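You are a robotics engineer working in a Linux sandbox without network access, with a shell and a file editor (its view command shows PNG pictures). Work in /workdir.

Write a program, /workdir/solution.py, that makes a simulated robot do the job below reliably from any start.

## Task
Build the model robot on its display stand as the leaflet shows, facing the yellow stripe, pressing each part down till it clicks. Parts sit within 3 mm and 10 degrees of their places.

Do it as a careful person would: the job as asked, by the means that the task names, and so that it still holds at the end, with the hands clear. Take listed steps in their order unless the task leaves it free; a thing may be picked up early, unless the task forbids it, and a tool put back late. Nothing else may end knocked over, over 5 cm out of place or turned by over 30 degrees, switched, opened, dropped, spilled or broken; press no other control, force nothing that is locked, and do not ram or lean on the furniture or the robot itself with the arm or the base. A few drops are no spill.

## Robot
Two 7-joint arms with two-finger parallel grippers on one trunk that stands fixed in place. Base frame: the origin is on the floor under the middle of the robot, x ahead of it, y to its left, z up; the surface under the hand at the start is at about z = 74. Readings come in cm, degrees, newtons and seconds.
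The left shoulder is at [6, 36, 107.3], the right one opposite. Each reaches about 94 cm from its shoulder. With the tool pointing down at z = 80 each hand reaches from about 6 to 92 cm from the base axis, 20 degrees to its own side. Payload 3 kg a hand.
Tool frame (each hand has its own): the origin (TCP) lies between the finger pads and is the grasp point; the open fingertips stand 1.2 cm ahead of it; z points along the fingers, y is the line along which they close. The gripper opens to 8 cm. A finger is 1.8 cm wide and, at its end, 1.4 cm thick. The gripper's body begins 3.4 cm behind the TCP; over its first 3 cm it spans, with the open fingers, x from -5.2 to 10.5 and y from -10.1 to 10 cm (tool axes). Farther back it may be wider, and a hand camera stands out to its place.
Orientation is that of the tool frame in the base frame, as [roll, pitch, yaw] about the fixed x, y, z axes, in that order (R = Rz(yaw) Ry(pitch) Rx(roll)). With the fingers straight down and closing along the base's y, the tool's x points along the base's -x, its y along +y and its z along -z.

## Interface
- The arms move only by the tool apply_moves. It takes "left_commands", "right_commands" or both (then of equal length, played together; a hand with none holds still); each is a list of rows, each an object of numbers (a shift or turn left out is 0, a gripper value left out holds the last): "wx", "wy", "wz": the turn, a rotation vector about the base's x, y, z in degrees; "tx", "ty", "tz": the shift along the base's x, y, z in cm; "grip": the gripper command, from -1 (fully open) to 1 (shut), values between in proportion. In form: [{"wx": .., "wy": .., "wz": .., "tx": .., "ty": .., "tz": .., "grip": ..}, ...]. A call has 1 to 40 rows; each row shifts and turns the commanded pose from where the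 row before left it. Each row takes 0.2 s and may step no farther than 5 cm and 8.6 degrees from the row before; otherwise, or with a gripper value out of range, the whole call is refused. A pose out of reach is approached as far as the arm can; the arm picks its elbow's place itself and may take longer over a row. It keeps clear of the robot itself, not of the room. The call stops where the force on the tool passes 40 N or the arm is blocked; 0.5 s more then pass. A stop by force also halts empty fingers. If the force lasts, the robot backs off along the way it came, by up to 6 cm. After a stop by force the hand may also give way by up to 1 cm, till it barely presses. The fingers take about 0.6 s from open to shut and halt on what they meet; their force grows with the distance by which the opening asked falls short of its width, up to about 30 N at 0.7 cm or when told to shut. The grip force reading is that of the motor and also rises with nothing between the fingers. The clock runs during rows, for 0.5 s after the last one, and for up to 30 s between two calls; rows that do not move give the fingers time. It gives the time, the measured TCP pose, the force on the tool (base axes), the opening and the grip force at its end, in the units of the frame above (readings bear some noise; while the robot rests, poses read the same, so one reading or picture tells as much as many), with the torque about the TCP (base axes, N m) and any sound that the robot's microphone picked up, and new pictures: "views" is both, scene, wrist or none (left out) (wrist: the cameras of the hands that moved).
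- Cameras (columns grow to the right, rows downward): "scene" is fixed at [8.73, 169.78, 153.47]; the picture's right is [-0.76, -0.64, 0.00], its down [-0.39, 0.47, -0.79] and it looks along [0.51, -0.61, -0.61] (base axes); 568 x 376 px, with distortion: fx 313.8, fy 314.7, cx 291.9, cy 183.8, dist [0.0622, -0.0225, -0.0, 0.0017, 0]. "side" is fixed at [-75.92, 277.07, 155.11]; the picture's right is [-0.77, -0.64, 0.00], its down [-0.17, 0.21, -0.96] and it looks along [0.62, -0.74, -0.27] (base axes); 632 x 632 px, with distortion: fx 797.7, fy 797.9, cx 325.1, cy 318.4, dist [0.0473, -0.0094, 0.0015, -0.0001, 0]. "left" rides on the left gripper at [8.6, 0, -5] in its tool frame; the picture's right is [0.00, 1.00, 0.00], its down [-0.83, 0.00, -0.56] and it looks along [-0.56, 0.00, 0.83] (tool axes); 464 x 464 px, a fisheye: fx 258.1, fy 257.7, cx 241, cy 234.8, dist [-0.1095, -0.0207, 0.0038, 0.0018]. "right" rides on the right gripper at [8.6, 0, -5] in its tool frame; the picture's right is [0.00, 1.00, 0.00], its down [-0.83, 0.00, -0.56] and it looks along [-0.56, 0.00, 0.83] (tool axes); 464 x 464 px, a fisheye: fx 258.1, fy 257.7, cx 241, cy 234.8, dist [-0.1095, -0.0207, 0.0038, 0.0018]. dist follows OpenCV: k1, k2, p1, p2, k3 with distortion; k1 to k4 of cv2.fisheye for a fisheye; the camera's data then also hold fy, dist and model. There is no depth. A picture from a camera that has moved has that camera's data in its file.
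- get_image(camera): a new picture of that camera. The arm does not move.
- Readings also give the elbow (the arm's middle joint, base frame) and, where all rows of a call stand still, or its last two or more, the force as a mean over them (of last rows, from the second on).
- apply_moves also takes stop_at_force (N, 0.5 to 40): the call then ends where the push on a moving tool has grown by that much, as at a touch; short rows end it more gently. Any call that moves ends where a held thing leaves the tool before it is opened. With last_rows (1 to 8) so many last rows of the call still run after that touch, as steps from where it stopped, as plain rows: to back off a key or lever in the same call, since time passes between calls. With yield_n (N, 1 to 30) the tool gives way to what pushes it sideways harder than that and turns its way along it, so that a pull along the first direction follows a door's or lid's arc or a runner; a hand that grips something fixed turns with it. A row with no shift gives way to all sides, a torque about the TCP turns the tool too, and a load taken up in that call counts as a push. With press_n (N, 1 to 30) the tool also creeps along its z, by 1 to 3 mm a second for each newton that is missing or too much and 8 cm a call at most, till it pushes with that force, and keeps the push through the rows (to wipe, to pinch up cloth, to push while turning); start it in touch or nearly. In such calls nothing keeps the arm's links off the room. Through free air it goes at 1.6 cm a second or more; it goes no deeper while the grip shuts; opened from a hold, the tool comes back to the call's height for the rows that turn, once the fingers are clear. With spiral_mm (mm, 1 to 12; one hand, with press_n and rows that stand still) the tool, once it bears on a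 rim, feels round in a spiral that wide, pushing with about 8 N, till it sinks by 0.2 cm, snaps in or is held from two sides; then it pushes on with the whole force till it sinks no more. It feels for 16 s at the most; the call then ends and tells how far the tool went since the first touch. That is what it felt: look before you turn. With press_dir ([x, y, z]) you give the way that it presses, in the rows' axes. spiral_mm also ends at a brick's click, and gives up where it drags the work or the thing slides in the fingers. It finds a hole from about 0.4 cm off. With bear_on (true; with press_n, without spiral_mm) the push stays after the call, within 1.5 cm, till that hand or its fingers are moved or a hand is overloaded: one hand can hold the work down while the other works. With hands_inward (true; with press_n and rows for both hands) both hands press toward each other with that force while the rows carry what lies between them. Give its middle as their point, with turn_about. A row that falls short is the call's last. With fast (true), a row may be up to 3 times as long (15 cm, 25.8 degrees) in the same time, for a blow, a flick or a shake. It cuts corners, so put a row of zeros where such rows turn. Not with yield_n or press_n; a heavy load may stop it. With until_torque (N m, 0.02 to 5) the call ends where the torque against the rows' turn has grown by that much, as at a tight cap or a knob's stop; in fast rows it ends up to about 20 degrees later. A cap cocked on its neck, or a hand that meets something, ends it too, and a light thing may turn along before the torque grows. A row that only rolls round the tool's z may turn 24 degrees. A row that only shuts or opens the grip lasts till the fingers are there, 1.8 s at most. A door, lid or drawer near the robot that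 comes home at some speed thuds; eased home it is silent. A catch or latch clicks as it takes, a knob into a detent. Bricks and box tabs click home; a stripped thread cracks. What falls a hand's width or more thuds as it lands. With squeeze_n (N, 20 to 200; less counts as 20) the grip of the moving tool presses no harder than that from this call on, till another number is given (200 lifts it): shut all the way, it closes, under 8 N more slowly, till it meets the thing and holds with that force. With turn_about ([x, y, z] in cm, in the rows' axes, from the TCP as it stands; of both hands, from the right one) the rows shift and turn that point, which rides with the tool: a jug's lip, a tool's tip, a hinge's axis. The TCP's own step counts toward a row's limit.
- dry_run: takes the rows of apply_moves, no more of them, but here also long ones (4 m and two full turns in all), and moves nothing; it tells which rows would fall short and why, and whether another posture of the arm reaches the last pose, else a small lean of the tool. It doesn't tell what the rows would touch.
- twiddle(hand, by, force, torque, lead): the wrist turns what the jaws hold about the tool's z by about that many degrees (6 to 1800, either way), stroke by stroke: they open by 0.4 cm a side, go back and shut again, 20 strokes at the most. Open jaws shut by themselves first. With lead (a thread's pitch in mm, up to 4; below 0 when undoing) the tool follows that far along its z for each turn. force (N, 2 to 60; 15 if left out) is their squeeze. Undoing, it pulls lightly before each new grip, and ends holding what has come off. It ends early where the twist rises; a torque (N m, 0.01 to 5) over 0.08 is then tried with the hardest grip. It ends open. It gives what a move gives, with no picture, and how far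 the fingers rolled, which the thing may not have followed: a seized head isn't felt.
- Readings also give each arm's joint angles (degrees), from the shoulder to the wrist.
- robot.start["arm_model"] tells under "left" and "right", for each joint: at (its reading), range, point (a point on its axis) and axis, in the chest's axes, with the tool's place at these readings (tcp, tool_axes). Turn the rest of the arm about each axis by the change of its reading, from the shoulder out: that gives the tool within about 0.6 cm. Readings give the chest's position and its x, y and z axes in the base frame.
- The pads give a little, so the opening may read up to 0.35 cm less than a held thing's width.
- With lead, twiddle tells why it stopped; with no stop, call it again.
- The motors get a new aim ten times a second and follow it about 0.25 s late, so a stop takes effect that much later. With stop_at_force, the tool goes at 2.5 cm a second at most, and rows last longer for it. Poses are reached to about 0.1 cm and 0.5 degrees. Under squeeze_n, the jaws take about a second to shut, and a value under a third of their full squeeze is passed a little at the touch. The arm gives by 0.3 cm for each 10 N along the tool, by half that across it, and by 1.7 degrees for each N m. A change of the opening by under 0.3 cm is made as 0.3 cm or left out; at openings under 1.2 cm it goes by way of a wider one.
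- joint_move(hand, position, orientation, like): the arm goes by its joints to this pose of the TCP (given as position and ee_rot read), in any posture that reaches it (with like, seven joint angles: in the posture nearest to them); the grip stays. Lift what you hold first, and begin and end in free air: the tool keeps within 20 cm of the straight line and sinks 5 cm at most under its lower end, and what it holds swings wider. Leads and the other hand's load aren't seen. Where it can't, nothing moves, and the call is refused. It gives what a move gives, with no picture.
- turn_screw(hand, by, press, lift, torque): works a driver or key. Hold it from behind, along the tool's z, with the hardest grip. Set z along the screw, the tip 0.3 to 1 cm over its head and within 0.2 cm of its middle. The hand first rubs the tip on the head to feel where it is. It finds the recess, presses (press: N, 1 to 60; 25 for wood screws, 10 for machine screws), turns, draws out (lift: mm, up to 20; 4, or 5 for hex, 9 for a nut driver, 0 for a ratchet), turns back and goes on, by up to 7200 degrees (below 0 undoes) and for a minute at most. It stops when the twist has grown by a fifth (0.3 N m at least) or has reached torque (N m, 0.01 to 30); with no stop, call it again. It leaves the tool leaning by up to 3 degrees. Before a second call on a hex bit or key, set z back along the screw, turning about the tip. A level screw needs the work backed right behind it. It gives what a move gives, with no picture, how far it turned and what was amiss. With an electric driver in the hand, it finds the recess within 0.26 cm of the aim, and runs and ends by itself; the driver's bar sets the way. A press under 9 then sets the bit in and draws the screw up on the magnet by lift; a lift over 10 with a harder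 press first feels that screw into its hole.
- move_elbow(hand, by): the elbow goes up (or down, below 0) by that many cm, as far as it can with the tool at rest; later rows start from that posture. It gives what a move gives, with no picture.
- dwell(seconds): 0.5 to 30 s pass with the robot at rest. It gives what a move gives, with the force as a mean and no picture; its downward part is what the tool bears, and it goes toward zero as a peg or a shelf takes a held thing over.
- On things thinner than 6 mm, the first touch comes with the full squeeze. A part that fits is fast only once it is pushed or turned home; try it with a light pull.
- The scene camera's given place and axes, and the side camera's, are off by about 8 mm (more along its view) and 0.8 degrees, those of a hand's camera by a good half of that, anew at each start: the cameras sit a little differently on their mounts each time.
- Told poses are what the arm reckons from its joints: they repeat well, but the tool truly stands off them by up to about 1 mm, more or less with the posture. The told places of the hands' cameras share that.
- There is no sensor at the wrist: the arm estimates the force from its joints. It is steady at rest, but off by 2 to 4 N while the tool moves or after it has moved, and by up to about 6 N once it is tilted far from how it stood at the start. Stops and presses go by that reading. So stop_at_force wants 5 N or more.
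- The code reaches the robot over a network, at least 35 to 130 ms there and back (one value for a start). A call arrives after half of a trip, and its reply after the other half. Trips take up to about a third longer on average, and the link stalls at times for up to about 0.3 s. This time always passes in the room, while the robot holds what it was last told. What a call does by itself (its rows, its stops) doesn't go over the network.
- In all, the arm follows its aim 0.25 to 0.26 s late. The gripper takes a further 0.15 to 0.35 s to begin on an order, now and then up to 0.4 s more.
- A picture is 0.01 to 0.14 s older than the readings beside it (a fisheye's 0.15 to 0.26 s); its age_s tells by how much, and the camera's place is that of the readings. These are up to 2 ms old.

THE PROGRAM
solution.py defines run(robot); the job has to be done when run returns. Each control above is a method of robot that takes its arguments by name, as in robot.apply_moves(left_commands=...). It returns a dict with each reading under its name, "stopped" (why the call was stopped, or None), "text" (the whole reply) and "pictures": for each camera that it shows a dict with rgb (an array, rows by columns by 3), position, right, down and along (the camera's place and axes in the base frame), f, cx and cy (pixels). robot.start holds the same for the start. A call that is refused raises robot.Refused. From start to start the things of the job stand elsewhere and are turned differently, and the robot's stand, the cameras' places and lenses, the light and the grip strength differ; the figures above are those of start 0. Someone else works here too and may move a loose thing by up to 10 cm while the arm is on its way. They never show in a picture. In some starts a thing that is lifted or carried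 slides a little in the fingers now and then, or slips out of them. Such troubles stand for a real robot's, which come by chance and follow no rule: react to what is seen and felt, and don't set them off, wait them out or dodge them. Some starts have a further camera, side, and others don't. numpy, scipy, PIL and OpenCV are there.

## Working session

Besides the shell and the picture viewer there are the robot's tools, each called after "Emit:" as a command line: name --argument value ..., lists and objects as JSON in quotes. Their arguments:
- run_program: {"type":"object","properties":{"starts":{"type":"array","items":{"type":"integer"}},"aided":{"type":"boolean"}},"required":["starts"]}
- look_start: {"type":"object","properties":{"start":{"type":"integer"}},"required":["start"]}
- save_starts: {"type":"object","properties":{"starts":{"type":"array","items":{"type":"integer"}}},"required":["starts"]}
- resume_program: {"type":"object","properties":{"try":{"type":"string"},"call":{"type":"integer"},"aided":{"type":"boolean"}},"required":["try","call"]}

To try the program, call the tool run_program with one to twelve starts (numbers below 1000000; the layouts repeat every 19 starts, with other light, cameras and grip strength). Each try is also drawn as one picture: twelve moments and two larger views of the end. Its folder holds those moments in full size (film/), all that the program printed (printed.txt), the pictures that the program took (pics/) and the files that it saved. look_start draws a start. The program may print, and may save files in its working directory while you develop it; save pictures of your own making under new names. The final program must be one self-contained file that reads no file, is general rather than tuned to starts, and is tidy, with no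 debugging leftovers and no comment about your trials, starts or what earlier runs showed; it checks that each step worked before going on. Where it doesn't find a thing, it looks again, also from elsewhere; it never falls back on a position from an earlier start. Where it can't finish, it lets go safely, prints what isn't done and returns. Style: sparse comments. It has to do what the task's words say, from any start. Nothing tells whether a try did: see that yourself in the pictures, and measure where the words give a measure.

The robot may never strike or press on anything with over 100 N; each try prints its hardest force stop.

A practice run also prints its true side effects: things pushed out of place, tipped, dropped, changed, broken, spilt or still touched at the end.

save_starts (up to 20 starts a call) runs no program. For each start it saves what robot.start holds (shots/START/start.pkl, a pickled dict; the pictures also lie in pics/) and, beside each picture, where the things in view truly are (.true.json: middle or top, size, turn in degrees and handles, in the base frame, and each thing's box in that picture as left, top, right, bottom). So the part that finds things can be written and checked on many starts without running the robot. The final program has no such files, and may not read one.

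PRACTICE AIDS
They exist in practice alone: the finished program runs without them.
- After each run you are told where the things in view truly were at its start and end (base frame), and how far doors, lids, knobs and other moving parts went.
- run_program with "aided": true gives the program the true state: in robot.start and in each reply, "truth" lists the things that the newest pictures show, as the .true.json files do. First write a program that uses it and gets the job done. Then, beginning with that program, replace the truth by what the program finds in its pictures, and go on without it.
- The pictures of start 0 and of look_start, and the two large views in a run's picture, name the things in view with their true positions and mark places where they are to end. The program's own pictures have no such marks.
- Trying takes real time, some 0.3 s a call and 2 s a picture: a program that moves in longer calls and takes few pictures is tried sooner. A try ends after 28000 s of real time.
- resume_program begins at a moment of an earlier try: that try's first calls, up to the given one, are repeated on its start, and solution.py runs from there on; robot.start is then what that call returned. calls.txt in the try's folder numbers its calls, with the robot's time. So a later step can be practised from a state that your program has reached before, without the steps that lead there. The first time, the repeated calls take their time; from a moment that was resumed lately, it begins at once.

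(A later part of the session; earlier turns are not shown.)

```bash
cd /workdir && ls && wc -l src/*
```

```text
base.py
build.py
cal1.py
cal2.py
cam.py
d1.py
d10.py
d11.py
d12.py
d13.py
d14.py
d15.py
d16.py
d17.py
d18.py
d19.py
d2.py
d20.py
d21.py
d22.py
d23.py
d24.py
d25.py
d26.py
d27.py
d28.py
d29.py
d3.py
d30.py
d31.py
d32.py
d33.py
d34.py
d35.py
d36.py
d37.py
d38.py
d39.py
d4.py
d40.py
d41.py
d42.py
d43.py
d44.py
d45.py
d46.py
d47.py
d48.py
d5.py
d6.py
d7.py
d8.py
d9.py
dev_log.py
dev_survey.py
dimfit.py
dims.py
dv.py
ed.py
faces.py
init9.py
meas.py
mk.py
model.py
parts.py
pics
poses9.pkl
runs
shots
show.py
solution.py
src
src_bak1
src_bak2
start0
sv.py
t1.py
t_col.py
t_ik.py
tab.py
tr.sh
v
vis.py
x1.py
x_tail.py
   125 src/a_geo.py
   185 src/b_shapes.py
   392 src/c_vision.py
   355 src/d_arm.py
   147 src/e_desk.py
   377 src/f_plan.py
    84 src/g_bearings.py
    52 src/h_push.py
   468 src/i_job.py
  2185 total
```

```bash
cd /workdir && cat src/a_geo.py src/b_shapes.py
```

```text
"""Builds the model robot on its display stand, part by part as the leaflet shows.

Lengths are in cm. Poses are 4 x 4 matrices. A part's frame has its origin in its socket,
x toward the model's green side, y toward its back and z up.
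"""
import itertools
from collections import namedtuple
from functools import cached_property, lru_cache

import cv2
import numpy as np
from scipy import ndimage
from scipy.spatial import ConvexHull
from scipy.spatial.transform import Rotation

X, Y, Z = np.eye(3)
HANDS = ('left', 'right')
SIDE = {'left': 1, 'right': -1}
OTHER = {'left': 'right', 'right': 'left'}


class Trouble(Exception):
    """A step did not work out as planned."""


class NoWay(Trouble):
    """A move was not begun because no free way for it was found."""


class Moved(Trouble):
    """The stand is not where it was last seen."""


class Unsure(Trouble):
    """It is not clear how a part sits in the hand."""


class Lost(Trouble):
    """The work cannot go on."""


# ---------------------------------------------------------------- geometry

def norm(v):
    return np.linalg.norm(v, axis=-1)


def unit(v):
    return v / (norm(v)[..., None] + 1e-12)


def frame(R=np.eye(3), p=np.zeros(3)):
    R, p = np.asarray(R, float), np.asarray(p, float)
    T = np.zeros(np.broadcast_shapes(R.shape[:-2], p.shape[:-1]) + (4, 4))
    T[..., :3, :3], T[..., :3, 3], T[..., 3, 3] = R, p, 1
    return T


def shift(p):
    return frame(p=p)


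def placed(T, position):
    return frame(T[..., :3, :3], position)


def turn(axis, degrees):
    return frame(Rotation.from_rotvec(np.multiply.outer(np.radians(degrees), axis)).as_matrix())


def twist(x):
    return frame(Rotation.from_rotvec(x[3:6]).as_matrix(), x[:3])


def untwist(T):
    return np.concatenate([T[..., :3, 3], Rotation.from_matrix(T[..., :3, :3]).as_rotvec()], -1)


def inv(T):
    R = np.swapaxes(T[..., :3, :3], -1, -2)
    return frame(R, -(R @ T[..., :3, 3:])[..., 0])


def apply(T, points):
    moved = points @ np.swapaxes(T[..., :3, :3], -1, -2)
    return moved + (T[:3, 3] if T.ndim == 2 else T[..., None, :3, 3])


def angle(a, b):
    return np.degrees(np.arccos(np.clip((unit(a) * unit(b)).sum(-1), -1, 1)))


def swing(a, b):
    """The least turn that takes direction a to direction b."""
    axis = np.cross(a, b)
    if norm(axis) < 1e-6:
        axis = np.cross(a, X if abs(a[0]) < .9 else Y)
    return turn(unit(axis), angle(a, b))


def heading(T):
    return np.degrees(np.arctan2(T[1, 0], T[0, 0]))


def apart(A, B, point=np.zeros(3)):
    """Distance at a point of the body, and angle, between two of its poses."""
    return norm(apply(A, point) - apply(B, point)), np.degrees(norm(untwist(inv(A) @ B)[3:]))


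def lattice(*axes):
    return np.stack(np.meshgrid(*axes, indexing='ij'), -1).reshape(-1, len(axes))


def solve(residual, size, scale, stiffness, rounds=3, pull=None):
    """Robust Gauss-Newton from zero; stiffness weighs the unknowns, or else pull(x)."""
    pull = pull or (lambda x: x)
    x, steps = np.zeros(size), 1e-5 * np.eye(size)
    for _ in range(rounds):
        r, d = residual(x), pull(x)
        J = np.stack([residual(x + e) - r for e in steps], 1) * 1e5
        K = np.stack([pull(x + e) - d for e in steps], 1) * 1e5
        weight = 1 / (1 + (r / scale) ** 2)
        x = x - np.linalg.solve((J.T * weight) @ J + (K.T * stiffness) @ K + 1e-6 * np.eye(size),
                                J.T @ (weight * r) + K.T @ (stiffness * d))
    return x
from a_geo import *


# ---------------------------------------------------------------- shapes

DARK, GREY, WHITE, ORANGE, RED, GREEN, YELLOW, TEAL, WOOD, BLUE = range(10)
Solid = namedtuple('Solid', 'colour corners rounded')


def block(colour, x0, x1, y0, y1, z0, z1, radius=0.):
    low, high = np.array([x0, y0, z0], float), np.array([x1, y1, z1], float)
    bevel = np.minimum(.586 * radius, .45 * (high - low))
    signs = lattice(*[(-1, 1)] * 3)
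    corners = np.vstack([(low + high) / 2 + signs * ((high - low) / 2 - bevel * (1 - e)) for e in np.eye(3)])
    return Solid(colour, np.unique(corners.round(6), axis=0), radius > 0)


def rod(colour, u, v, *rings, axis=2):
    """A round solid through rings of (place along the axis, radius)."""
    a = np.arange(16) * np.pi / 8
    corners = np.vstack([np.c_[u + r * np.cos(a), v + r * np.sin(a), np.full(16, w)] for w, r in rings])
    return Solid(colour, np.roll(corners, (axis + 1) % 3, 1), True)


def slab(colour, outline, w0, w1, axis=2):
    corners = np.array([(u, v, w) for u, v in outline for w in (w0, w1)], float)
    return Solid(colour, np.roll(corners, (axis + 1) % 3, 1), False)


def peg(x, y, z):
    return block(GREY, x - .33, x + .33, y - .33, y + .33, z, z + .68)


def red_twin(solids):
    return [Solid(RED if s.colour == GREEN else s.colour, s.corners * (-1, 1, 1), s.rounded) for s in solids]


class Shape:
    """A body made of convex solids, with points along its edges."""

    def __init__(self, solids, step=.2):
        self.solids, planes, edges = solids, [], []
        for index, solid in enumerate(solids):
            hull = ConvexHull(solid.corners)
            faces = hull.equations
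            planes.append(faces[np.unique(faces.round(4) + 0., axis=0, return_index=True)[1]])
            for face, neighbours in enumerate(hull.neighbors):
                for k, other in enumerate(neighbours):
                    if other > face and faces[face, :3] @ faces[other, :3] < .999:
                        a, b = solid.corners[np.delete(hull.simplices[face], k)]
                        count = max(1, round(norm(b - a) / step))
                        rest = (*unit(b - a), *faces[face, :3], *faces[other, :3], norm(b - a) / count, index)
                        edges += [(*(a + (b - a) * (i + .5) / count), *rest) for i in range(count)]
        self.points, self.along, self.face_a, self.face_b, rest = np.split(np.array(edges), (3, 6, 9, 12), 1)
        self.length, self.owner = rest[:, 0], rest[:, 1].astype(int)
        self.planes = planes
        self.colours = np.array([s.colour for s in solids])
        self.rounded = np.array([s.rounded for s in solids])
        self.bounds = np.array([np.c_[s.corners.min(0), s.corners.max(0)].ravel() for s in solids])
        self.corners = np.vstack([s.corners for s in solids])
        self.middle = (self.corners.min(0) + self.corners.max(0)) / 2
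        self.radius = norm(self.corners - self.middle).max()

    def cast(self, origin, rays):
        """Where the rays first hit, in ray lengths (inf for a miss), which solid, and its normal there."""
        origin = np.broadcast_to(origin, rays.shape)
        depth, which, normal = np.full(len(rays), np.inf), np.zeros(len(rays), int), np.zeros((len(rays), 3))
        rays = np.where(np.abs(rays) < 1e-9, 1e-9, rays)
        for index, (planes, bounds) in enumerate(zip(self.planes, self.bounds)):
            a, b = (bounds[0::2] - origin) / rays, (bounds[1::2] - origin) / rays
            i = np.flatnonzero(np.minimum(a, b).max(1) < np.minimum(np.maximum(a, b).min(1), depth))
            if len(i):
                slope = rays[i] @ planes[:, :3].T + 1e-12
                t = -(origin[i] @ planes[:, :3].T + planes[:, 3]) / slope
                entry, leave = np.where(slope < 0, t, -np.inf), np.where(slope < 0, np.inf, t).min(1)
                near = entry.max(1)
                hit = (near <= leave) & (near > 0) & (near < depth[i])
                depth[i[hit]], which[i[hit]], normal[i[hit]] = near[hit], index, planes[entry[hit].argmax(1), :3]
        return depth, which, normal

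    def outline(self, eye):
        """Edge points seen from the eye: their indices, outward directions, and the colours in and out (-1: none)."""
        rays = self.points - eye
        a, b = (rays * self.face_a).sum(1) < 0, (rays * self.face_b).sum(1) < 0
        i = np.flatnonzero(a != b)
        rays = rays[i]
        out = unit(np.cross(self.along[i], rays))
        out *= np.sign((out * (self.face_a[i] + self.face_b[i])).sum(1) + 1e-9)[:, None]
        depth, which, _ = self.cast(eye, np.vstack([rays - .015 * out, rays + .01 * out, rays + .08 * out]))
        depth, which = depth.reshape(3, -1), which.reshape(3, -1)
        seen = np.isfinite(depth[0]) & (which[0] == self.owner[i]) & (depth[1] > 1 - .06 / norm(rays))
        beyond = np.where(np.isfinite(depth[2]), self.colours[which[2]], -1)
        return i[seen], out[seen], self.colours[which[0]][seen], beyond[seen]


def plinth(inset, z):
    corners = [(7 - inset, 3.5 - .4 * inset), (4.5 - .4 * inset, 6 - inset)]
    return [(x * a, y * b, z) for x, y in corners for a in (-1, 1) for b in (-1, 1)]


LEG = [block(DARK, -1.38, 1.38, -3, 1.76, 0, 1.2, .12), block(ORANGE, -1.26, 1.26, -1.27, 1.45, 1.2, 4.57, .3),
       block(WHITE, -.87, .87, -.87, 1.07, 4.57, 6.78, .25), peg(0, 0, 6.8),
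       block(ORANGE, -1.1, 1.1, -2.92, -1.75, 1.2, 1.36, .1), block(GREEN, -.88, .88, -1.8, -1.25, 3.24, 4.98, .2),
       block(GREEN, 1.25, 1.77, -.6, 1.06, 1.82, 3.8, .15)]
ARM = [block(GREY, -.7, 3.1, -.98, .98, 0, 1.3, .1), peg(1.87, 0, 1.3), block(WHITE, 1.31, 2.89, -.78, .78, -2.75, 0, .15),
       block(ORANGE, 1.05, 3.15, -3.15, 1.15, -4.55, -2.78, .2), block(GREEN, .97, 3.23, -3.78, -3.13, -4.57, -2.75, .05),
       block(DARK, 1.25, 2.95, -5.58, -3.82, -4.45, -2.9, .1), peg(2.07, -4.7, -2.9)]
GUARD = [block(GREEN, -1.37, 1.37, -1.47, 1.47, 0, 1.56, .3), block(WHITE, -.9, .9, -1, 1, 1.56, 1.62)]
SOLIDS = {
    'stand': [Solid(DARK, np.array(plinth(.15, -1.4) + plinth(0, -1.22) + plinth(0, -.18) + plinth(.15, 0)), True),
              block(GREEN, 4, 5.2, -.8, .8, 0, .03), block(RED, -5.2, -4, -.8, .8, 0, .03),
              block(YELLOW, -4, 4, -5.5, -4.3, 0, .03), peg(2.1, 0, 0), peg(-2.1, 0, 0)],
    'green leg': LEG, 'red leg': red_twin(LEG),
    'waist': [block(GREY, -3.17, 3.17, -1.38, 1.58, 0, 1.69, .2), peg(0, 0, 1.7),
              block(ORANGE, -.75, .75, -1.76, -1.38, .18, 1.6, .1), block(WHITE, 1.22, 2.78, -1.49, -1.38, .4, 1.4, .05),
              block(WHITE, -2.78, -1.22, -1.49, -1.38, .4, 1.4, .05)],
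    'chest': [block(DARK, -1.8, 1.8, -1.4, 1.4, 0, 1.2, .1), block(ORANGE, -2.47, 2.47, -1.87, 1.57, 1.2, 4.37, .35),
              peg(0, 0, 4.4), block(GREEN, 2.47, 4.3, -.89, .89, 1.9, 2.68, .08), peg(3.43, 0, 2.7),
              block(RED, -4.3, -2.47, -.89, .89, 1.9, 2.68, .08), peg(-3.43, 0, 2.7),
              block(GREY, -.88, .88, 1.4, 3.5, .5, 1.3, .08), peg(0, 2.8, 1.3),
              block(TEAL, -1.2, 1.2, -1.98, -1.87, 2.31, 3.73)],
    'backpack': [block(GREY, -1.87, 1.87, -1, 1, 0, 3.16, .15), block(YELLOW, -.7, .7, 1, 1.11, .78, 2.56),
                 rod(DARK, 1.1, .12, (3.16, .58), (4.56, .58)), rod(DARK, -1.1, .12, (3.16, .58), (4.56, .58))],
    'green arm': ARM, 'red arm': red_twin(ARM),
    'head': [block(WHITE, -1.46, 1.46, -1.37, 1.37, 0, 2.57, .25), rod(GREY, 0, 0, (2.57, .3), (3.12, .3)),
             rod(ORANGE, 0, 1.42, (1.46, .6), (1.59, .6), axis=0), rod(ORANGE, 0, 1.42, (-1.59, .6), (-1.46, .6), axis=0),
             block(TEAL, -1.18, 1.18, -1.47, -1.37, 1.12, 1.95)],
    'beacon': [rod(DARK, 0, 0, (0, .8), (.72, .8)), rod(YELLOW, 0, 0, (.72, .78), (1.3, .78), (1.7, .58), (1.97, .25))],
    'green guard': GUARD, 'red guard': red_twin(GUARD),
    'shield': [block(GREY, -.77, .77, -1.1, .7, 0, 1.38, .08),
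               slab(WHITE, [(2.97, -1.98), (2.97, 1.98), (-1.55, 1.98), (-3.05, 1), (-3.05, -1), (-1.55, -1.98)], -1.5, -1.1, axis=1)],
    'mallet': [block(DARK, -.68, .68, -.68, .68, 0, 1.38, .08), rod(GREY, 0, 0, (1.38, .32), (4.02, .32)),
               block(YELLOW, -.78, .78, -1.47, 1.47, 4.02, 5.57, .12)],
}
SHAPES = {name: Shape(solids) for name, solids in SOLIDS.items()}

# The leaflet's order, with each part's socket in the stand's frame.
SEATS = {'green leg': (2.1, 0, 0), 'red leg': (-2.1, 0, 0), 'waist': (0, 0, 6.8), 'chest': (0, 0, 8.5),
         'backpack': (0, 2.8, 9.8), 'green arm': (3.43, 0, 11.2), 'red arm': (-3.43, 0, 11.2), 'head': (0, 0, 12.9),
         'beacon': (0, 0, 15.5), 'green guard': (5.3, 0, 12.5), 'red guard': (-5.3, 0, 12.5),
         'shield': (5.5, -4.7, 8.3), 'mallet': (-5.5, -4.7, 8.3)}

# A push far from the model's middle would prise its waist off. The free hand takes that load at one of
# these spots, propping the model up (1) or holding its other side down (-1).
BRACES = {'green arm': [(-3.4, 0, 11.88, -1), (-1.8, 0, 12.87, -1)], 'red arm': [(5.3, 0, 13.18, -1)],
          'green guard': [(6.53, 0, 6.65, 1), (-5.3, 0, 13.18, -1)], 'red guard': [(-6.53, 0, 6.65, 1), (5.3, 0, 14.12, -1)],
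          'shield': [(6.38, -4.9, 6.75, 1), (6.38, -4.5, 6.75, 1), (6.66, -3.6, 6.63, 1)],
          'mallet': [(-6.38, -5.1, 6.75, 1), (-5.93, -5.58, 6.75, 1), (-6.38, -4.5, 6.75, 1)]}
UNBRACED = 4  # how far from the middle a push may do without a brace if none can be reached


def lever(name):
    return norm(SEATS[name][:2])


def symmetries(name):
    period = {'beacon': 15, 'mallet': 180, 'green guard': 180, 'red guard': 180}.get(name, 360)
    return turn(Z, np.arange(0, 360, period))


@lru_cache(None)
def rests(name, steadiness):
    """The poses on the plane z = 0, with the middle over the origin, from which a part takes so many degrees to tip."""
    shape = SHAPES[name]
    volumes = [ConvexHull(solid.corners).volume for solid in shape.solids]
    centre = np.average([solid.corners.mean(0) for solid in shape.solids], 0, volumes)
    hull = ConvexHull(shape.corners)
    found = []
    for face in hull.equations[np.argsort(-(hull.equations @ np.r_[centre, 1]))]:
        foot = centre - (face @ np.r_[centre, 1]) * face[:3]
        touching = shape.corners[shape.corners @ face[:3] + face[3] > -.01]
        T = swing(face[:3], -Z)
        edges = ConvexHull(apply(T, touching)[:, :2]).equations
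        steady = np.degrees(np.arctan2(-(edges @ np.r_[apply(T, foot)[:2], 1]).max(), norm(centre - foot)))
        twins = symmetries(name)[:, :3, :3] @ -face[:3]
        if steady > steadiness and all(angle(twins, U[2, :3]).min() > 20 for U in found):
            found.append(shift([*-apply(T, shape.middle)[:2], -face[3]]) @ T)
    return found if name != 'stand' else [shift(1.4 * Z)]


def leanings(name):
    """Poses of all tilts with one corner on the plane z = 0, as of a part that has fallen against another."""
    shape, k = SHAPES[name], np.arange(72) + .5
    tilts = turn(Y, np.degrees(np.arccos(1 - k / 36))) @ turn(Z, 137.5 * k)
    return [shift([*-apply(T, shape.middle)[:2], -apply(T, shape.corners)[:, 2].min()]) @ T for T in tilts]
```

```bash
cd /workdir && cat src/c_vision.py
```

```text
from b_shapes import *


# ---------------------------------------------------------------- pictures

# Colour class, then mean and spread of log(R / G), log(B / G) and log(G), each relative to the mat.
PALETTE = np.array([
    (DARK, .26, -.22, -.85, .08, .09, .35), (DARK, .27, -.23, -.3, .05, .05, .25),
    (GREY, .25, -.23, -.3, .06, .06, .27), (GREY, .25, -.22, .25, .045, .05, .25),
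    (WHITE, .32, -.35, .35, .045, .05, .27), (WHITE, .3, -.33, .85, .045, .05, .22),
    (ORANGE, .76, -.93, -.37, .07, .19, .3), (ORANGE, .74, -1, .33, .07, .19, .28),
    (RED, 1.15, -.24, -.9, .22, .11, .3), (RED, 1.15, -.31, -.3, .22, .09, .3),
    (GREEN, -.28, -.68, -.3, .18, .13, .3), (GREEN, -.32, -.72, .28, .13, .11, .27),
    (YELLOW, .45, -1.2, .25, .06, .2, .33), (YELLOW, .42, -1.17, .75, .05, .2, .22), (TEAL, -.6, -.23, -.05, .27, .07, .35),
    (WOOD, .53, -.58, -.26, .045, .06, .3), (WOOD, .48, -.52, .42, .055, .08, .28),
    (BLUE, 0, 0, -.25, .05, .05, .3), (BLUE, 0, 0, .05, .045, .045, .22), (BLUE, .04, -.06, .4, .05, .05, .25)])


def camera_pose(picture):
    u, _, v = np.linalg.svd(np.array([picture[k] for k in ('right', 'down', 'along')], float).T)
    return frame(u @ v, picture['position'])


def bluish(rgb):
    r, g, b = np.moveaxis(rgb, -1, 0)
    return (b > 1.3 * r) & (b > 1.08 * g) & (g > 1.1 * r) & (b > 25)


class View:
    """A hand camera's picture. odds holds, for each pixel, the share of each colour class."""

    def __init__(self, picture, screens=()):
        self.pose = self.told = camera_pose(picture)
        self.focal, self.centre = np.array([picture['f'], picture['fy']]), np.array([picture['cx'], picture['cy']])
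        self.bend = np.r_[np.array(picture['dist'], float)[::-1], 1]
        self.rgb = picture['rgb'].astype(np.float32)
        self.screens = list(screens)
        mat = self.rgb[bluish(self.rgb)]
        tone = np.log(cv2.GaussianBlur(self.rgb, (0, 0), .6) + 8)
        tone -= np.log((np.median(mat, 0) if len(mat) > 3000 else (55, 85, 120)) + np.float32(8))
        self.tone = np.stack([tone[..., 0] - tone[..., 1], tone[..., 2] - tone[..., 1], tone[..., 1]], -1)
        self.odds = np.zeros((BLUE + 1,) + self.rgb.shape[:2], np.float32)
        for colour, *numbers in PALETTE:
            mean, spread = np.float32(numbers).reshape(2, 3)
            self.odds[int(colour)] += (1 + (((self.tone - mean) / spread) ** 2).sum(-1) / 8) ** -5.5 / spread.prod()
        self.odds /= self.odds.sum(0) + .02
        self.odds[[DARK, GREY, YELLOW]] += .3 * self.odds[[GREY, DARK, WOOD]]

    @property
    def eye(self):
        return self.pose[:3, 3]

    def project(self, points, pose=None):
        pose = self.pose if pose is None else pose
        local = (points - pose[:3, 3]) @ pose[:3, :3]
        radial = norm(local[..., :2]) + 1e-9
        theta = np.arctan2(radial, local[..., 2])
        bent = theta * np.polyval(self.bend, np.minimum(theta ** 2, 2))
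        return local[..., :2] * (bent / radial)[..., None] * self.focal + self.centre

    def inside(self, pixels):
        limit = np.array(self.rgb.shape[1::-1]) - 6
        return (norm(pixels - self.centre) < .9 * self.focal[0]) & ((pixels > 5) & (pixels < limit)).all(-1)

    def sample(self, image, pixels, mode=cv2.INTER_LINEAR):
        flat = pixels.reshape(-1, 2).astype(np.float32)
        padded = np.vstack([flat, np.zeros((512 - len(flat) % 512, 2), np.float32)]).reshape(-1, 512, 2)
        values = cv2.remap(image, padded, None, mode).reshape((-1,) + image.shape[2:])
        return values[:len(flat)].reshape(pixels.shape[:-1] + image.shape[2:])

    def share(self, colours, pixels):
        """The odds of each pixel's own colour class."""
        height, width = self.rgb.shape[:2]
        stacked = np.clip(pixels, 0, (width - 1, height - 1)) + colours[..., None] * (0, height)
        return self.sample(self.odds.reshape(-1, width), stacked)

    def evidence(self, colours, pixels):
        return np.log((self.share(colours, pixels) + .03) / .2)

    def clear(self, points, bodies=()):
        """Which points are in the picture with no hand or given body, as (shape, pose), in front of them."""
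        free = self.inside(self.project(points))
        for shape, T in [(s, self.pose @ local) for s, local in self.screens] + list(bodies):
            local = inv(T)
            eye = apply(local, self.eye)
            free[free] = shape.cast(eye, apply(local, points[free]) - eye)[0] > .995
        return free


# ---------------------------------------------------------------- the mat's grid

def grid_samples():
    along_x = lattice(np.arange(-11, 12, 2), np.arange(-42, 43, 2), [0.])
    along_y = lattice(np.arange(-10, 11, 2), np.arange(-43, 44, 2), [0.])
    along = np.vstack([np.tile(X, (len(along_x), 1)), np.tile(Y, (len(along_y), 1))])
    points = np.vstack([along_x, along_y])
    return np.vstack([points - .4 * along, points + .4 * along]), np.vstack([along, along])


GRID, GRID_ALONG = grid_samples()


def grid_marks(view, mat, reach):
    """Points of the mat's lines, the pixels where the lines are seen near them, and the lines' normals."""
    points, along = apply(mat, GRID), GRID_ALONG @ mat[:3, :3].T
    across, pixels = np.cross(along, Z), view.project(points)
    tangent = (view.project(points + .01 * along) - pixels) * 100
    normal = unit(tangent[:, ::-1] * (1, -1))
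    scale = (normal * (view.project(points + .01 * across) - pixels)).sum(1) * 100
    i = np.flatnonzero(view.inside(pixels) & (np.abs(scale) > 5) & (norm(tangent) > 4))
    steps, window, rank = np.arange(-reach - .3, reach + .301, .025), np.arange(25), np.arange(len(i))
    strip = (points[i, None, None] + across[i, None, None] * steps[:, None, None]
             + along[i, None, None] * np.array([[-.25], [0], [.25]]))
    colour = view.sample(view.rgb, view.project(strip)).mean(2)
    light = ndimage.gaussian_filter1d(colour[..., 1], 2, axis=1)
    ridge = light[:, 12:-12] - np.maximum(light[:, :-24], light[:, 24:])
    j = ridge.argmax(1)
    before, after, height = colour[rank, j], colour[rank, j + 24], ridge[rank, j]
    bump = light[rank[:, None], j[:, None] + window]
    bump = bump - bump[:, :1] - (bump[:, -1:] - bump[:, :1]) * window / 24
    bump = np.maximum(bump - .35 * bump.max(1, keepdims=True), 0)
    offset = steps[j] + .025 * (bump * window).sum(1) / (bump.sum(1) + 1e-6)
    good = (bluish(before) & bluish(after) & (height > .12 * before[:, 1] + 2)
            & (np.abs(before - after)[:, 1] < .6 * height) & (j > 0) & (j < ridge.shape[1] - 1))
    i = i[good]
    return GRID[i], view.project(points[i] + across[i] * offset[good, None]), normal[i]


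def misses(view, marks, T, pose=None):
    """Pixels by which the marked points of a body at T miss their lines."""
    return ((view.project(apply(T, marks[0]), pose) - marks[1]) * marks[2]).sum(1)


def pin(view, mat):
    """Corrects the camera's pose by the grid."""
    start, stiffness = view.pose, np.repeat([60, 1e5], 3)
    for reach in (.45, .25):
        marks = grid_marks(view, mat, reach)
        if len(marks[0]) > 30:
            view.pose = view.pose @ twist(solve(lambda x: misses(view, marks, mat, view.pose @ twist(x)), 6, .5,
                                                stiffness, pull=lambda x: untwist(inv(start) @ view.pose @ twist(x))))


# ---------------------------------------------------------------- fitting shapes

GAMMA = 1.8  # blur acts on the light, not on the pixel values


def edge_marks(view, shape, T, reach, bodies=()):
    """Outline points of a shape, the pixels where edges of fitting colours lie near them, and weighted normals."""
    i, out, inner, outer = shape.outline(apply(inv(T), view.eye))
    points, out = apply(T, shape.points[i]), out @ T[:3, :3].T
    keep = (inner != outer) & view.clear(points + .12 * out, bodies) & view.clear(points - .12 * out, bodies)
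    i, points, out, inner, outer = (a[keep] for a in (i, points, out, inner, outer))
    pixels = view.project(points)
    tangent = (view.project(points + .01 * shape.along[i] @ T[:3, :3].T) - pixels) * 100
    span, tangent = shape.length[i] * norm(tangent), unit(tangent)
    normal = tangent[:, ::-1] * (1, -1)
    normal *= np.sign((normal * (view.project(points + .01 * out) - pixels)).sum(1))[:, None]
    steps, rank = np.arange(-reach - 3, reach + 3.01, .5), np.arange(len(i))
    strip = pixels[:, None] + normal[:, None] * steps[:, None]
    colour = view.sample(view.rgb, strip[:, :, None] + tangent[:, None, None] * [[-1], [0], [1]], cv2.INTER_CUBIC).mean(2)
    light = (np.maximum(colour, 0) + 4) ** GAMMA
    slope = norm(ndimage.gaussian_filter1d(light, 1.2, axis=1, order=1) * light.mean(1, keepdims=True) ** (1 / GAMMA - 1))
    own = view.share(inner[:, None], strip) - (outer >= 0)[:, None] * view.share(outer[:, None], strip)
    drop = np.clip(ndimage.correlate1d(own, np.r_[[.25] * 4, [0] * 5, [-.25] * 4], axis=1), 0, 1)
    peak = (slope >= np.roll(slope, 1, 1)) & (slope >= np.roll(slope, -1, 1))
    merit = peak * slope / (slope + 8) * (drop + .12)
    j = (merit * np.exp(-.4 * (steps / reach) ** 2))[:, 6:-6].argmax(1) + 6
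    a, b, c = (slope[rank, j + k] for k in (-1, 0, 1))
    offset = steps[j] + .5 * np.clip(.5 * (a - c) / np.minimum(a - 2 * b + c, -1e-6), -1, 1)
    weight = merit[rank, j] * span / 3
    return shape.points[i], pixels + normal * offset[:, None], normal * np.sqrt(weight)[:, None], span / 3


def fit(views, shape, T, reaches=(7, 5, 3, 2, 1.5), bodies=(), slack=(1, 1, 1, 20, 20, 20), axes=np.eye(4), anchor=None):
    """Fits a shape's pose to pictures. slack is how far (cm, degrees) it may be off its anchor, in the given axes."""
    anchor = T if anchor is None else anchor
    pivot = placed(axes, apply(anchor, shape.middle))
    stiffness, back = (np.array(slack) * np.repeat([1, np.pi / 180], 3)) ** -2., inv(pivot)
    for reach in reaches:
        marks = [edge_marks(view, shape, T, reach, bodies) for view in views]

        def moved(x):
            return pivot @ twist(x) @ back @ T

        def residual(x):
            pose = moved(x)
            return np.concatenate([misses(view, m, pose) for view, m in zip(views, marks)])

        T = moved(solve(residual, 6, reach / 5, stiffness, 2, lambda x: untwist(back @ moved(x) @ inv(anchor) @ pivot)))
    return T


class Likeness(namedtuple('Likeness', 'quality size')):
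    @property
    def score(self):
        return (self.quality - .2) * self.size


def likeness(views, shape, T, bodies=()):
    """How well a shape's colours and edges agree with the pictures. Small solids count for more than their area."""
    count = len(shape.solids)
    colour, area = np.zeros(count), np.full(count, 1e-6)
    edges = length = 1e-6
    for view in views:
        eye = apply(inv(T), view.eye)
        ticks = np.linspace(-1.05, 1.05, 48) * shape.radius
        spots = apply(placed(swing(Z, eye - shape.middle), shape.middle), lattice(ticks, ticks, [0.]))
        depth, which, _ = shape.cast(eye, spots - eye)
        hit = np.isfinite(depth)
        points = apply(T, eye + (spots - eye)[hit] * depth[hit, None])
        free = view.clear(points, bodies)
        which, cell = which[hit][free], (ticks[1] - ticks[0]) ** 2 / len(views)
        colour += np.bincount(which, view.evidence(shape.colours[which], view.project(points[free])), count) * cell
        area += np.bincount(which, minlength=count) * cell
        marks = edge_marks(view, shape, T, 1.5, bodies)
        weight = norm(marks[2]) ** 2
        edges += (weight * np.exp(-misses(view, marks, T) ** 2 / (weight + 1e-9))).sum()
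        length += marks[3].sum()
    size = np.sqrt(area).sum()
    return Likeness((colour / np.sqrt(area)).sum() / size / 3 + edges / length, size)


# ---------------------------------------------------------------- finding things on the desk

CELL, LEVEL, BARE = .3, .4, BLUE + 1


class Sweep:
    """Evidence for each colour at each place and height over a stretch of the desk, from several pictures."""

    def __init__(self, views, low, high, ground, bodies=(), cell=CELL):
        self.cell = cell
        xs, ys = (np.arange(a - 10, b + 10, cell) for a, b in zip(low, high))
        self.places = lattice(xs, ys, [0.])
        self.places[:, 2] = ground(self.places)
        self.stride = len(ys)
        self.volume = np.zeros((BARE + 1, 20, len(self.places)), np.float32)
        count = np.full(self.volume.shape[1:], .05, np.float32)
        for view in views:
            i = np.flatnonzero(angle(view.eye - self.places, Z) < 58)
            i = i[view.clear(self.places[i] + Z, bodies)]
            weight = np.float32(unit(view.eye - self.places[i])[:, 2] ** 4)
            points = self.places[i] + np.arange(20)[:, None, None] * LEVEL * Z
            pixels = view.project(points)
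            for colour in range(WOOD):
                self.volume[colour][:, i] += weight * view.sample(view.odds[colour], pixels)
            count[:, i] += weight
            bare = view.sample(view.odds[WOOD] + view.odds[BLUE], pixels[0])
            self.volume[BARE, 0, i] = np.maximum(self.volume[BARE, 0, i], bare)
        self.volume[:WOOD] = np.log((self.volume[:WOOD] / count + .04) / .2) - .6 * self.volume[BARE, 0]
        self.volume[BARE] -= 1
        self.within = ((self.places[:, :2] >= low) & (self.places[:, :2] <= high)).all(1)

    def cover(self, things, height):
        """Rules out the places that these boxes take up at a height over the ground."""
        for T, half in zip(*things):
            i = np.flatnonzero(self.within & (norm(self.places - T[:3, 3]) < norm(half) + 1))
            self.within[i[(np.abs(apply(inv(T), self.places[i] + height * Z)) < half).all(1)]] = False

    def guesses(self, name, count, leaning=False):
        """The likeliest distinct poses of a part at rest, spread over its ways to rest."""
        shape, found = SHAPES[name], []
        flat, size = self.volume.ravel(), len(self.places)
        signs = self.volume[np.unique(shape.colours), 2:14].max((0, 1)).reshape(-1, self.stride) > .5
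        cells = np.flatnonzero(self.within & ndimage.maximum_filter(signs, int(shape.radius / 2 / self.cell) * 2 + 1).ravel())
        for way, (rest, points, colours, weights) in enumerate(templates(name, leaning) if len(cells) else ()):
            for yaw in np.arange(0, 360, 15):
                spot = np.rint(apply(turn(Z, yaw), points) / (self.cell, self.cell, LEVEL)).astype(int)
                index = (colours * 20 + np.minimum(spot[:, 2], 19)) * size + spot[:, 0] * self.stride + spot[:, 1]
                rough = flat[index[::4] + cells[:, None]] @ weights[::4]
                best = cells[np.argsort(-rough)[:400]]
                scores = flat[index + best[:, None]] @ weights
                for _ in range(3):
                    k = scores.argmax()
                    found.append([scores[k], way, shift(self.places[best[k]]) @ turn(Z, yaw) @ rest])
                    scores[norm(self.places[best] - self.places[best[k]]) < 2.5] = -np.inf
        chosen = []
        while len(chosen) < count and (found := [f for f in found if f[0] > 0]):
            _, way, T = max(found, key=lambda f: f[0])
            chosen.append(T)
            middle = apply(T, shape.middle)
            for f in found:
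                near = norm(apply(f[2], shape.middle) - middle) < 1.5
                f[0] *= 0 if near and alike(name, T, f[2], 1.5, 40) else (.93 if near else 1) * (.93 if f[1] == way else 1)
        return chosen


def alike(name, A, B, distance, degrees):
    """Whether two poses of a part are near the same, its symmetry aside."""
    turned = np.degrees(norm(untwist(inv(A) @ B @ symmetries(name))[:, 3:])).min()
    return turned < degrees and apart(A, B, SHAPES[name].middle)[0] < distance


@lru_cache(None)
def templates(name, leaning):
    """For each way a part can rest: its top's points with their colours, and a ring of bare desk round it."""
    found = []
    for rest in leanings(name) if leaning else rests(name, -5 if name == 'beacon' else 4):
        shape = SHAPES[name]
        step = shape.radius / 11
        ticks = np.arange(-14, 15) * step
        above = lattice(ticks, ticks, [20.])
        depth, which, _ = shape.cast(apply(inv(rest), above), np.tile(-rest[2, :3], (len(above), 1)))
        top = np.isfinite(depth)
        ring = np.abs(ndimage.distance_transform_edt(~top.reshape(29, 29)).ravel() - 2) < .5
        above[:, 2] = np.where(top, 20 - depth, 0)
        keep = top | ring
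        colours = np.where(top, shape.colours[which], BARE)[keep]
        found.append((rest, above[keep], colours, np.float32(step / np.sqrt(np.bincount(colours)[colours]))))
    return found


def settled(views, shape, T, bodies=()):
    """The nearest views that show a shape, and its pose fitted to them from a rough guess."""
    middle = apply(T, shape.middle)
    seeing = [view for view in views if view.clear(middle[None], bodies)[0] and angle(view.eye - middle, Z) < 60]
    seeing = sorted(seeing, key=lambda view: norm(view.eye - middle))[:3]
    if seeing:
        coarse = 200 / norm(seeing[0].eye - middle)
        T = fit(seeing, shape, T, (coarse * .8, coarse * .6, coarse * .4, 3, 2, 1.5), bodies, (1, 1, .3, 12, 12, 20))
    return seeing, T


# ---------------------------------------------------------------- calibration

MAT_TOP, MAT_THICKNESS = 74.8, .8


def spot_stand(views, low, high, shape=SHAPES['stand']):
    """The pose of the stand, with what is built on it, or None."""
    best, least = None, .45
    for T in Sweep(views, low, high, lambda points: MAT_TOP, cell=.6).guesses('stand', 3):
        seeing, T = settled(views, shape, T)
        quality = likeness(seeing, shape, T).quality
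        if quality > least:
            best, least = T, quality
    return best


def calibrate_by_stand(views, stands):
    """The camera's place on its mount and the stand's pose, from the stand as each view sees it."""
    corners = SHAPES['stand'].corners
    seen = [view.project(apply(T, corners)) for view, T in zip(views, stands)]
    start = placed(turn(Z, heading(stands[0])), [*np.mean(stands, 0)[:2, 3], MAT_TOP + 1.4])

    def residual(x):
        points = apply(start @ twist(np.r_[x[6:9], 0, 0, x[9]]), corners)
        return np.concatenate([(view.project(points, view.told @ twist(x[:6])) - pixels).ravel()
                               for view, pixels in zip(views, seen)])

    x = solve(residual, 10, 4, np.array([5, 5, 2, 1e5, 1e5, 1e5, 0, 0, 100, 0]), 8)
    return twist(x[:6]), start @ twist(np.r_[x[6:9], 0, 0, x[9]])


def desk_map(views, places, colours):
    """The mean odds of some colours at places on the desk."""
    total = count = 1e-6
    for view in views:
        weight = view.clear(places) * unit(view.eye - places)[:, 2] ** 4
        total = total + weight * view.sample(view.odds[list(colours)].sum(0), view.project(places))
        count = count + weight
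    return total / count * (count > .02)


def find_mat(views, stand):
    xs, ys = np.arange(-32, 28, .2), np.arange(-64, 64, .2)
    places = lattice(xs, ys, [-1.4]) + stand[:3, 3]
    blue = ndimage.binary_opening((desk_map(views, places, [BLUE]) > .5).reshape(len(xs), -1), iterations=2)
    labels, count = ndimage.label(ndimage.binary_closing(blue, iterations=3))
    points = places[labels.ravel() == np.bincount(labels.ravel(), minlength=2)[1:].argmax() + 1]
    if len(points) < 10000:
        raise Trouble('the mat is not in view')
    centre, size, degrees = cv2.minAreaRect(np.float32(points[:, :2]))
    return placed(turn(Z, (degrees + 45) % 90 - 45), [*centre, stand[2, 3] - 1.4])


def calibrate_by_grid(views, fix, mat):
    """Refines the camera's place on its mount, and the mat's pose as this arm tells it."""
    for reach, stiffness in ((.7, 300), (.5, 30), (.3, 1), (.3, 1)):
        for view in views:
            view.pose = view.told @ fix
        marks = [grid_marks(view, mat, reach) for view in views]

        def residual(x):
            return np.concatenate([misses(view, m, mat @ twist(x[6:]), view.pose @ twist(x[:6]))
                                   for view, m in zip(views, marks)])

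        x = solve(residual, 12, 1 + 3 * reach, np.array([1, 1, 1, 1e3, 1e3, 1e3, 0, 0, 10, 1e5, 1e5, 0]) * stiffness)
        fix, mat = fix @ twist(x[:6]), mat @ twist(x[6:])
    return fix, mat
```

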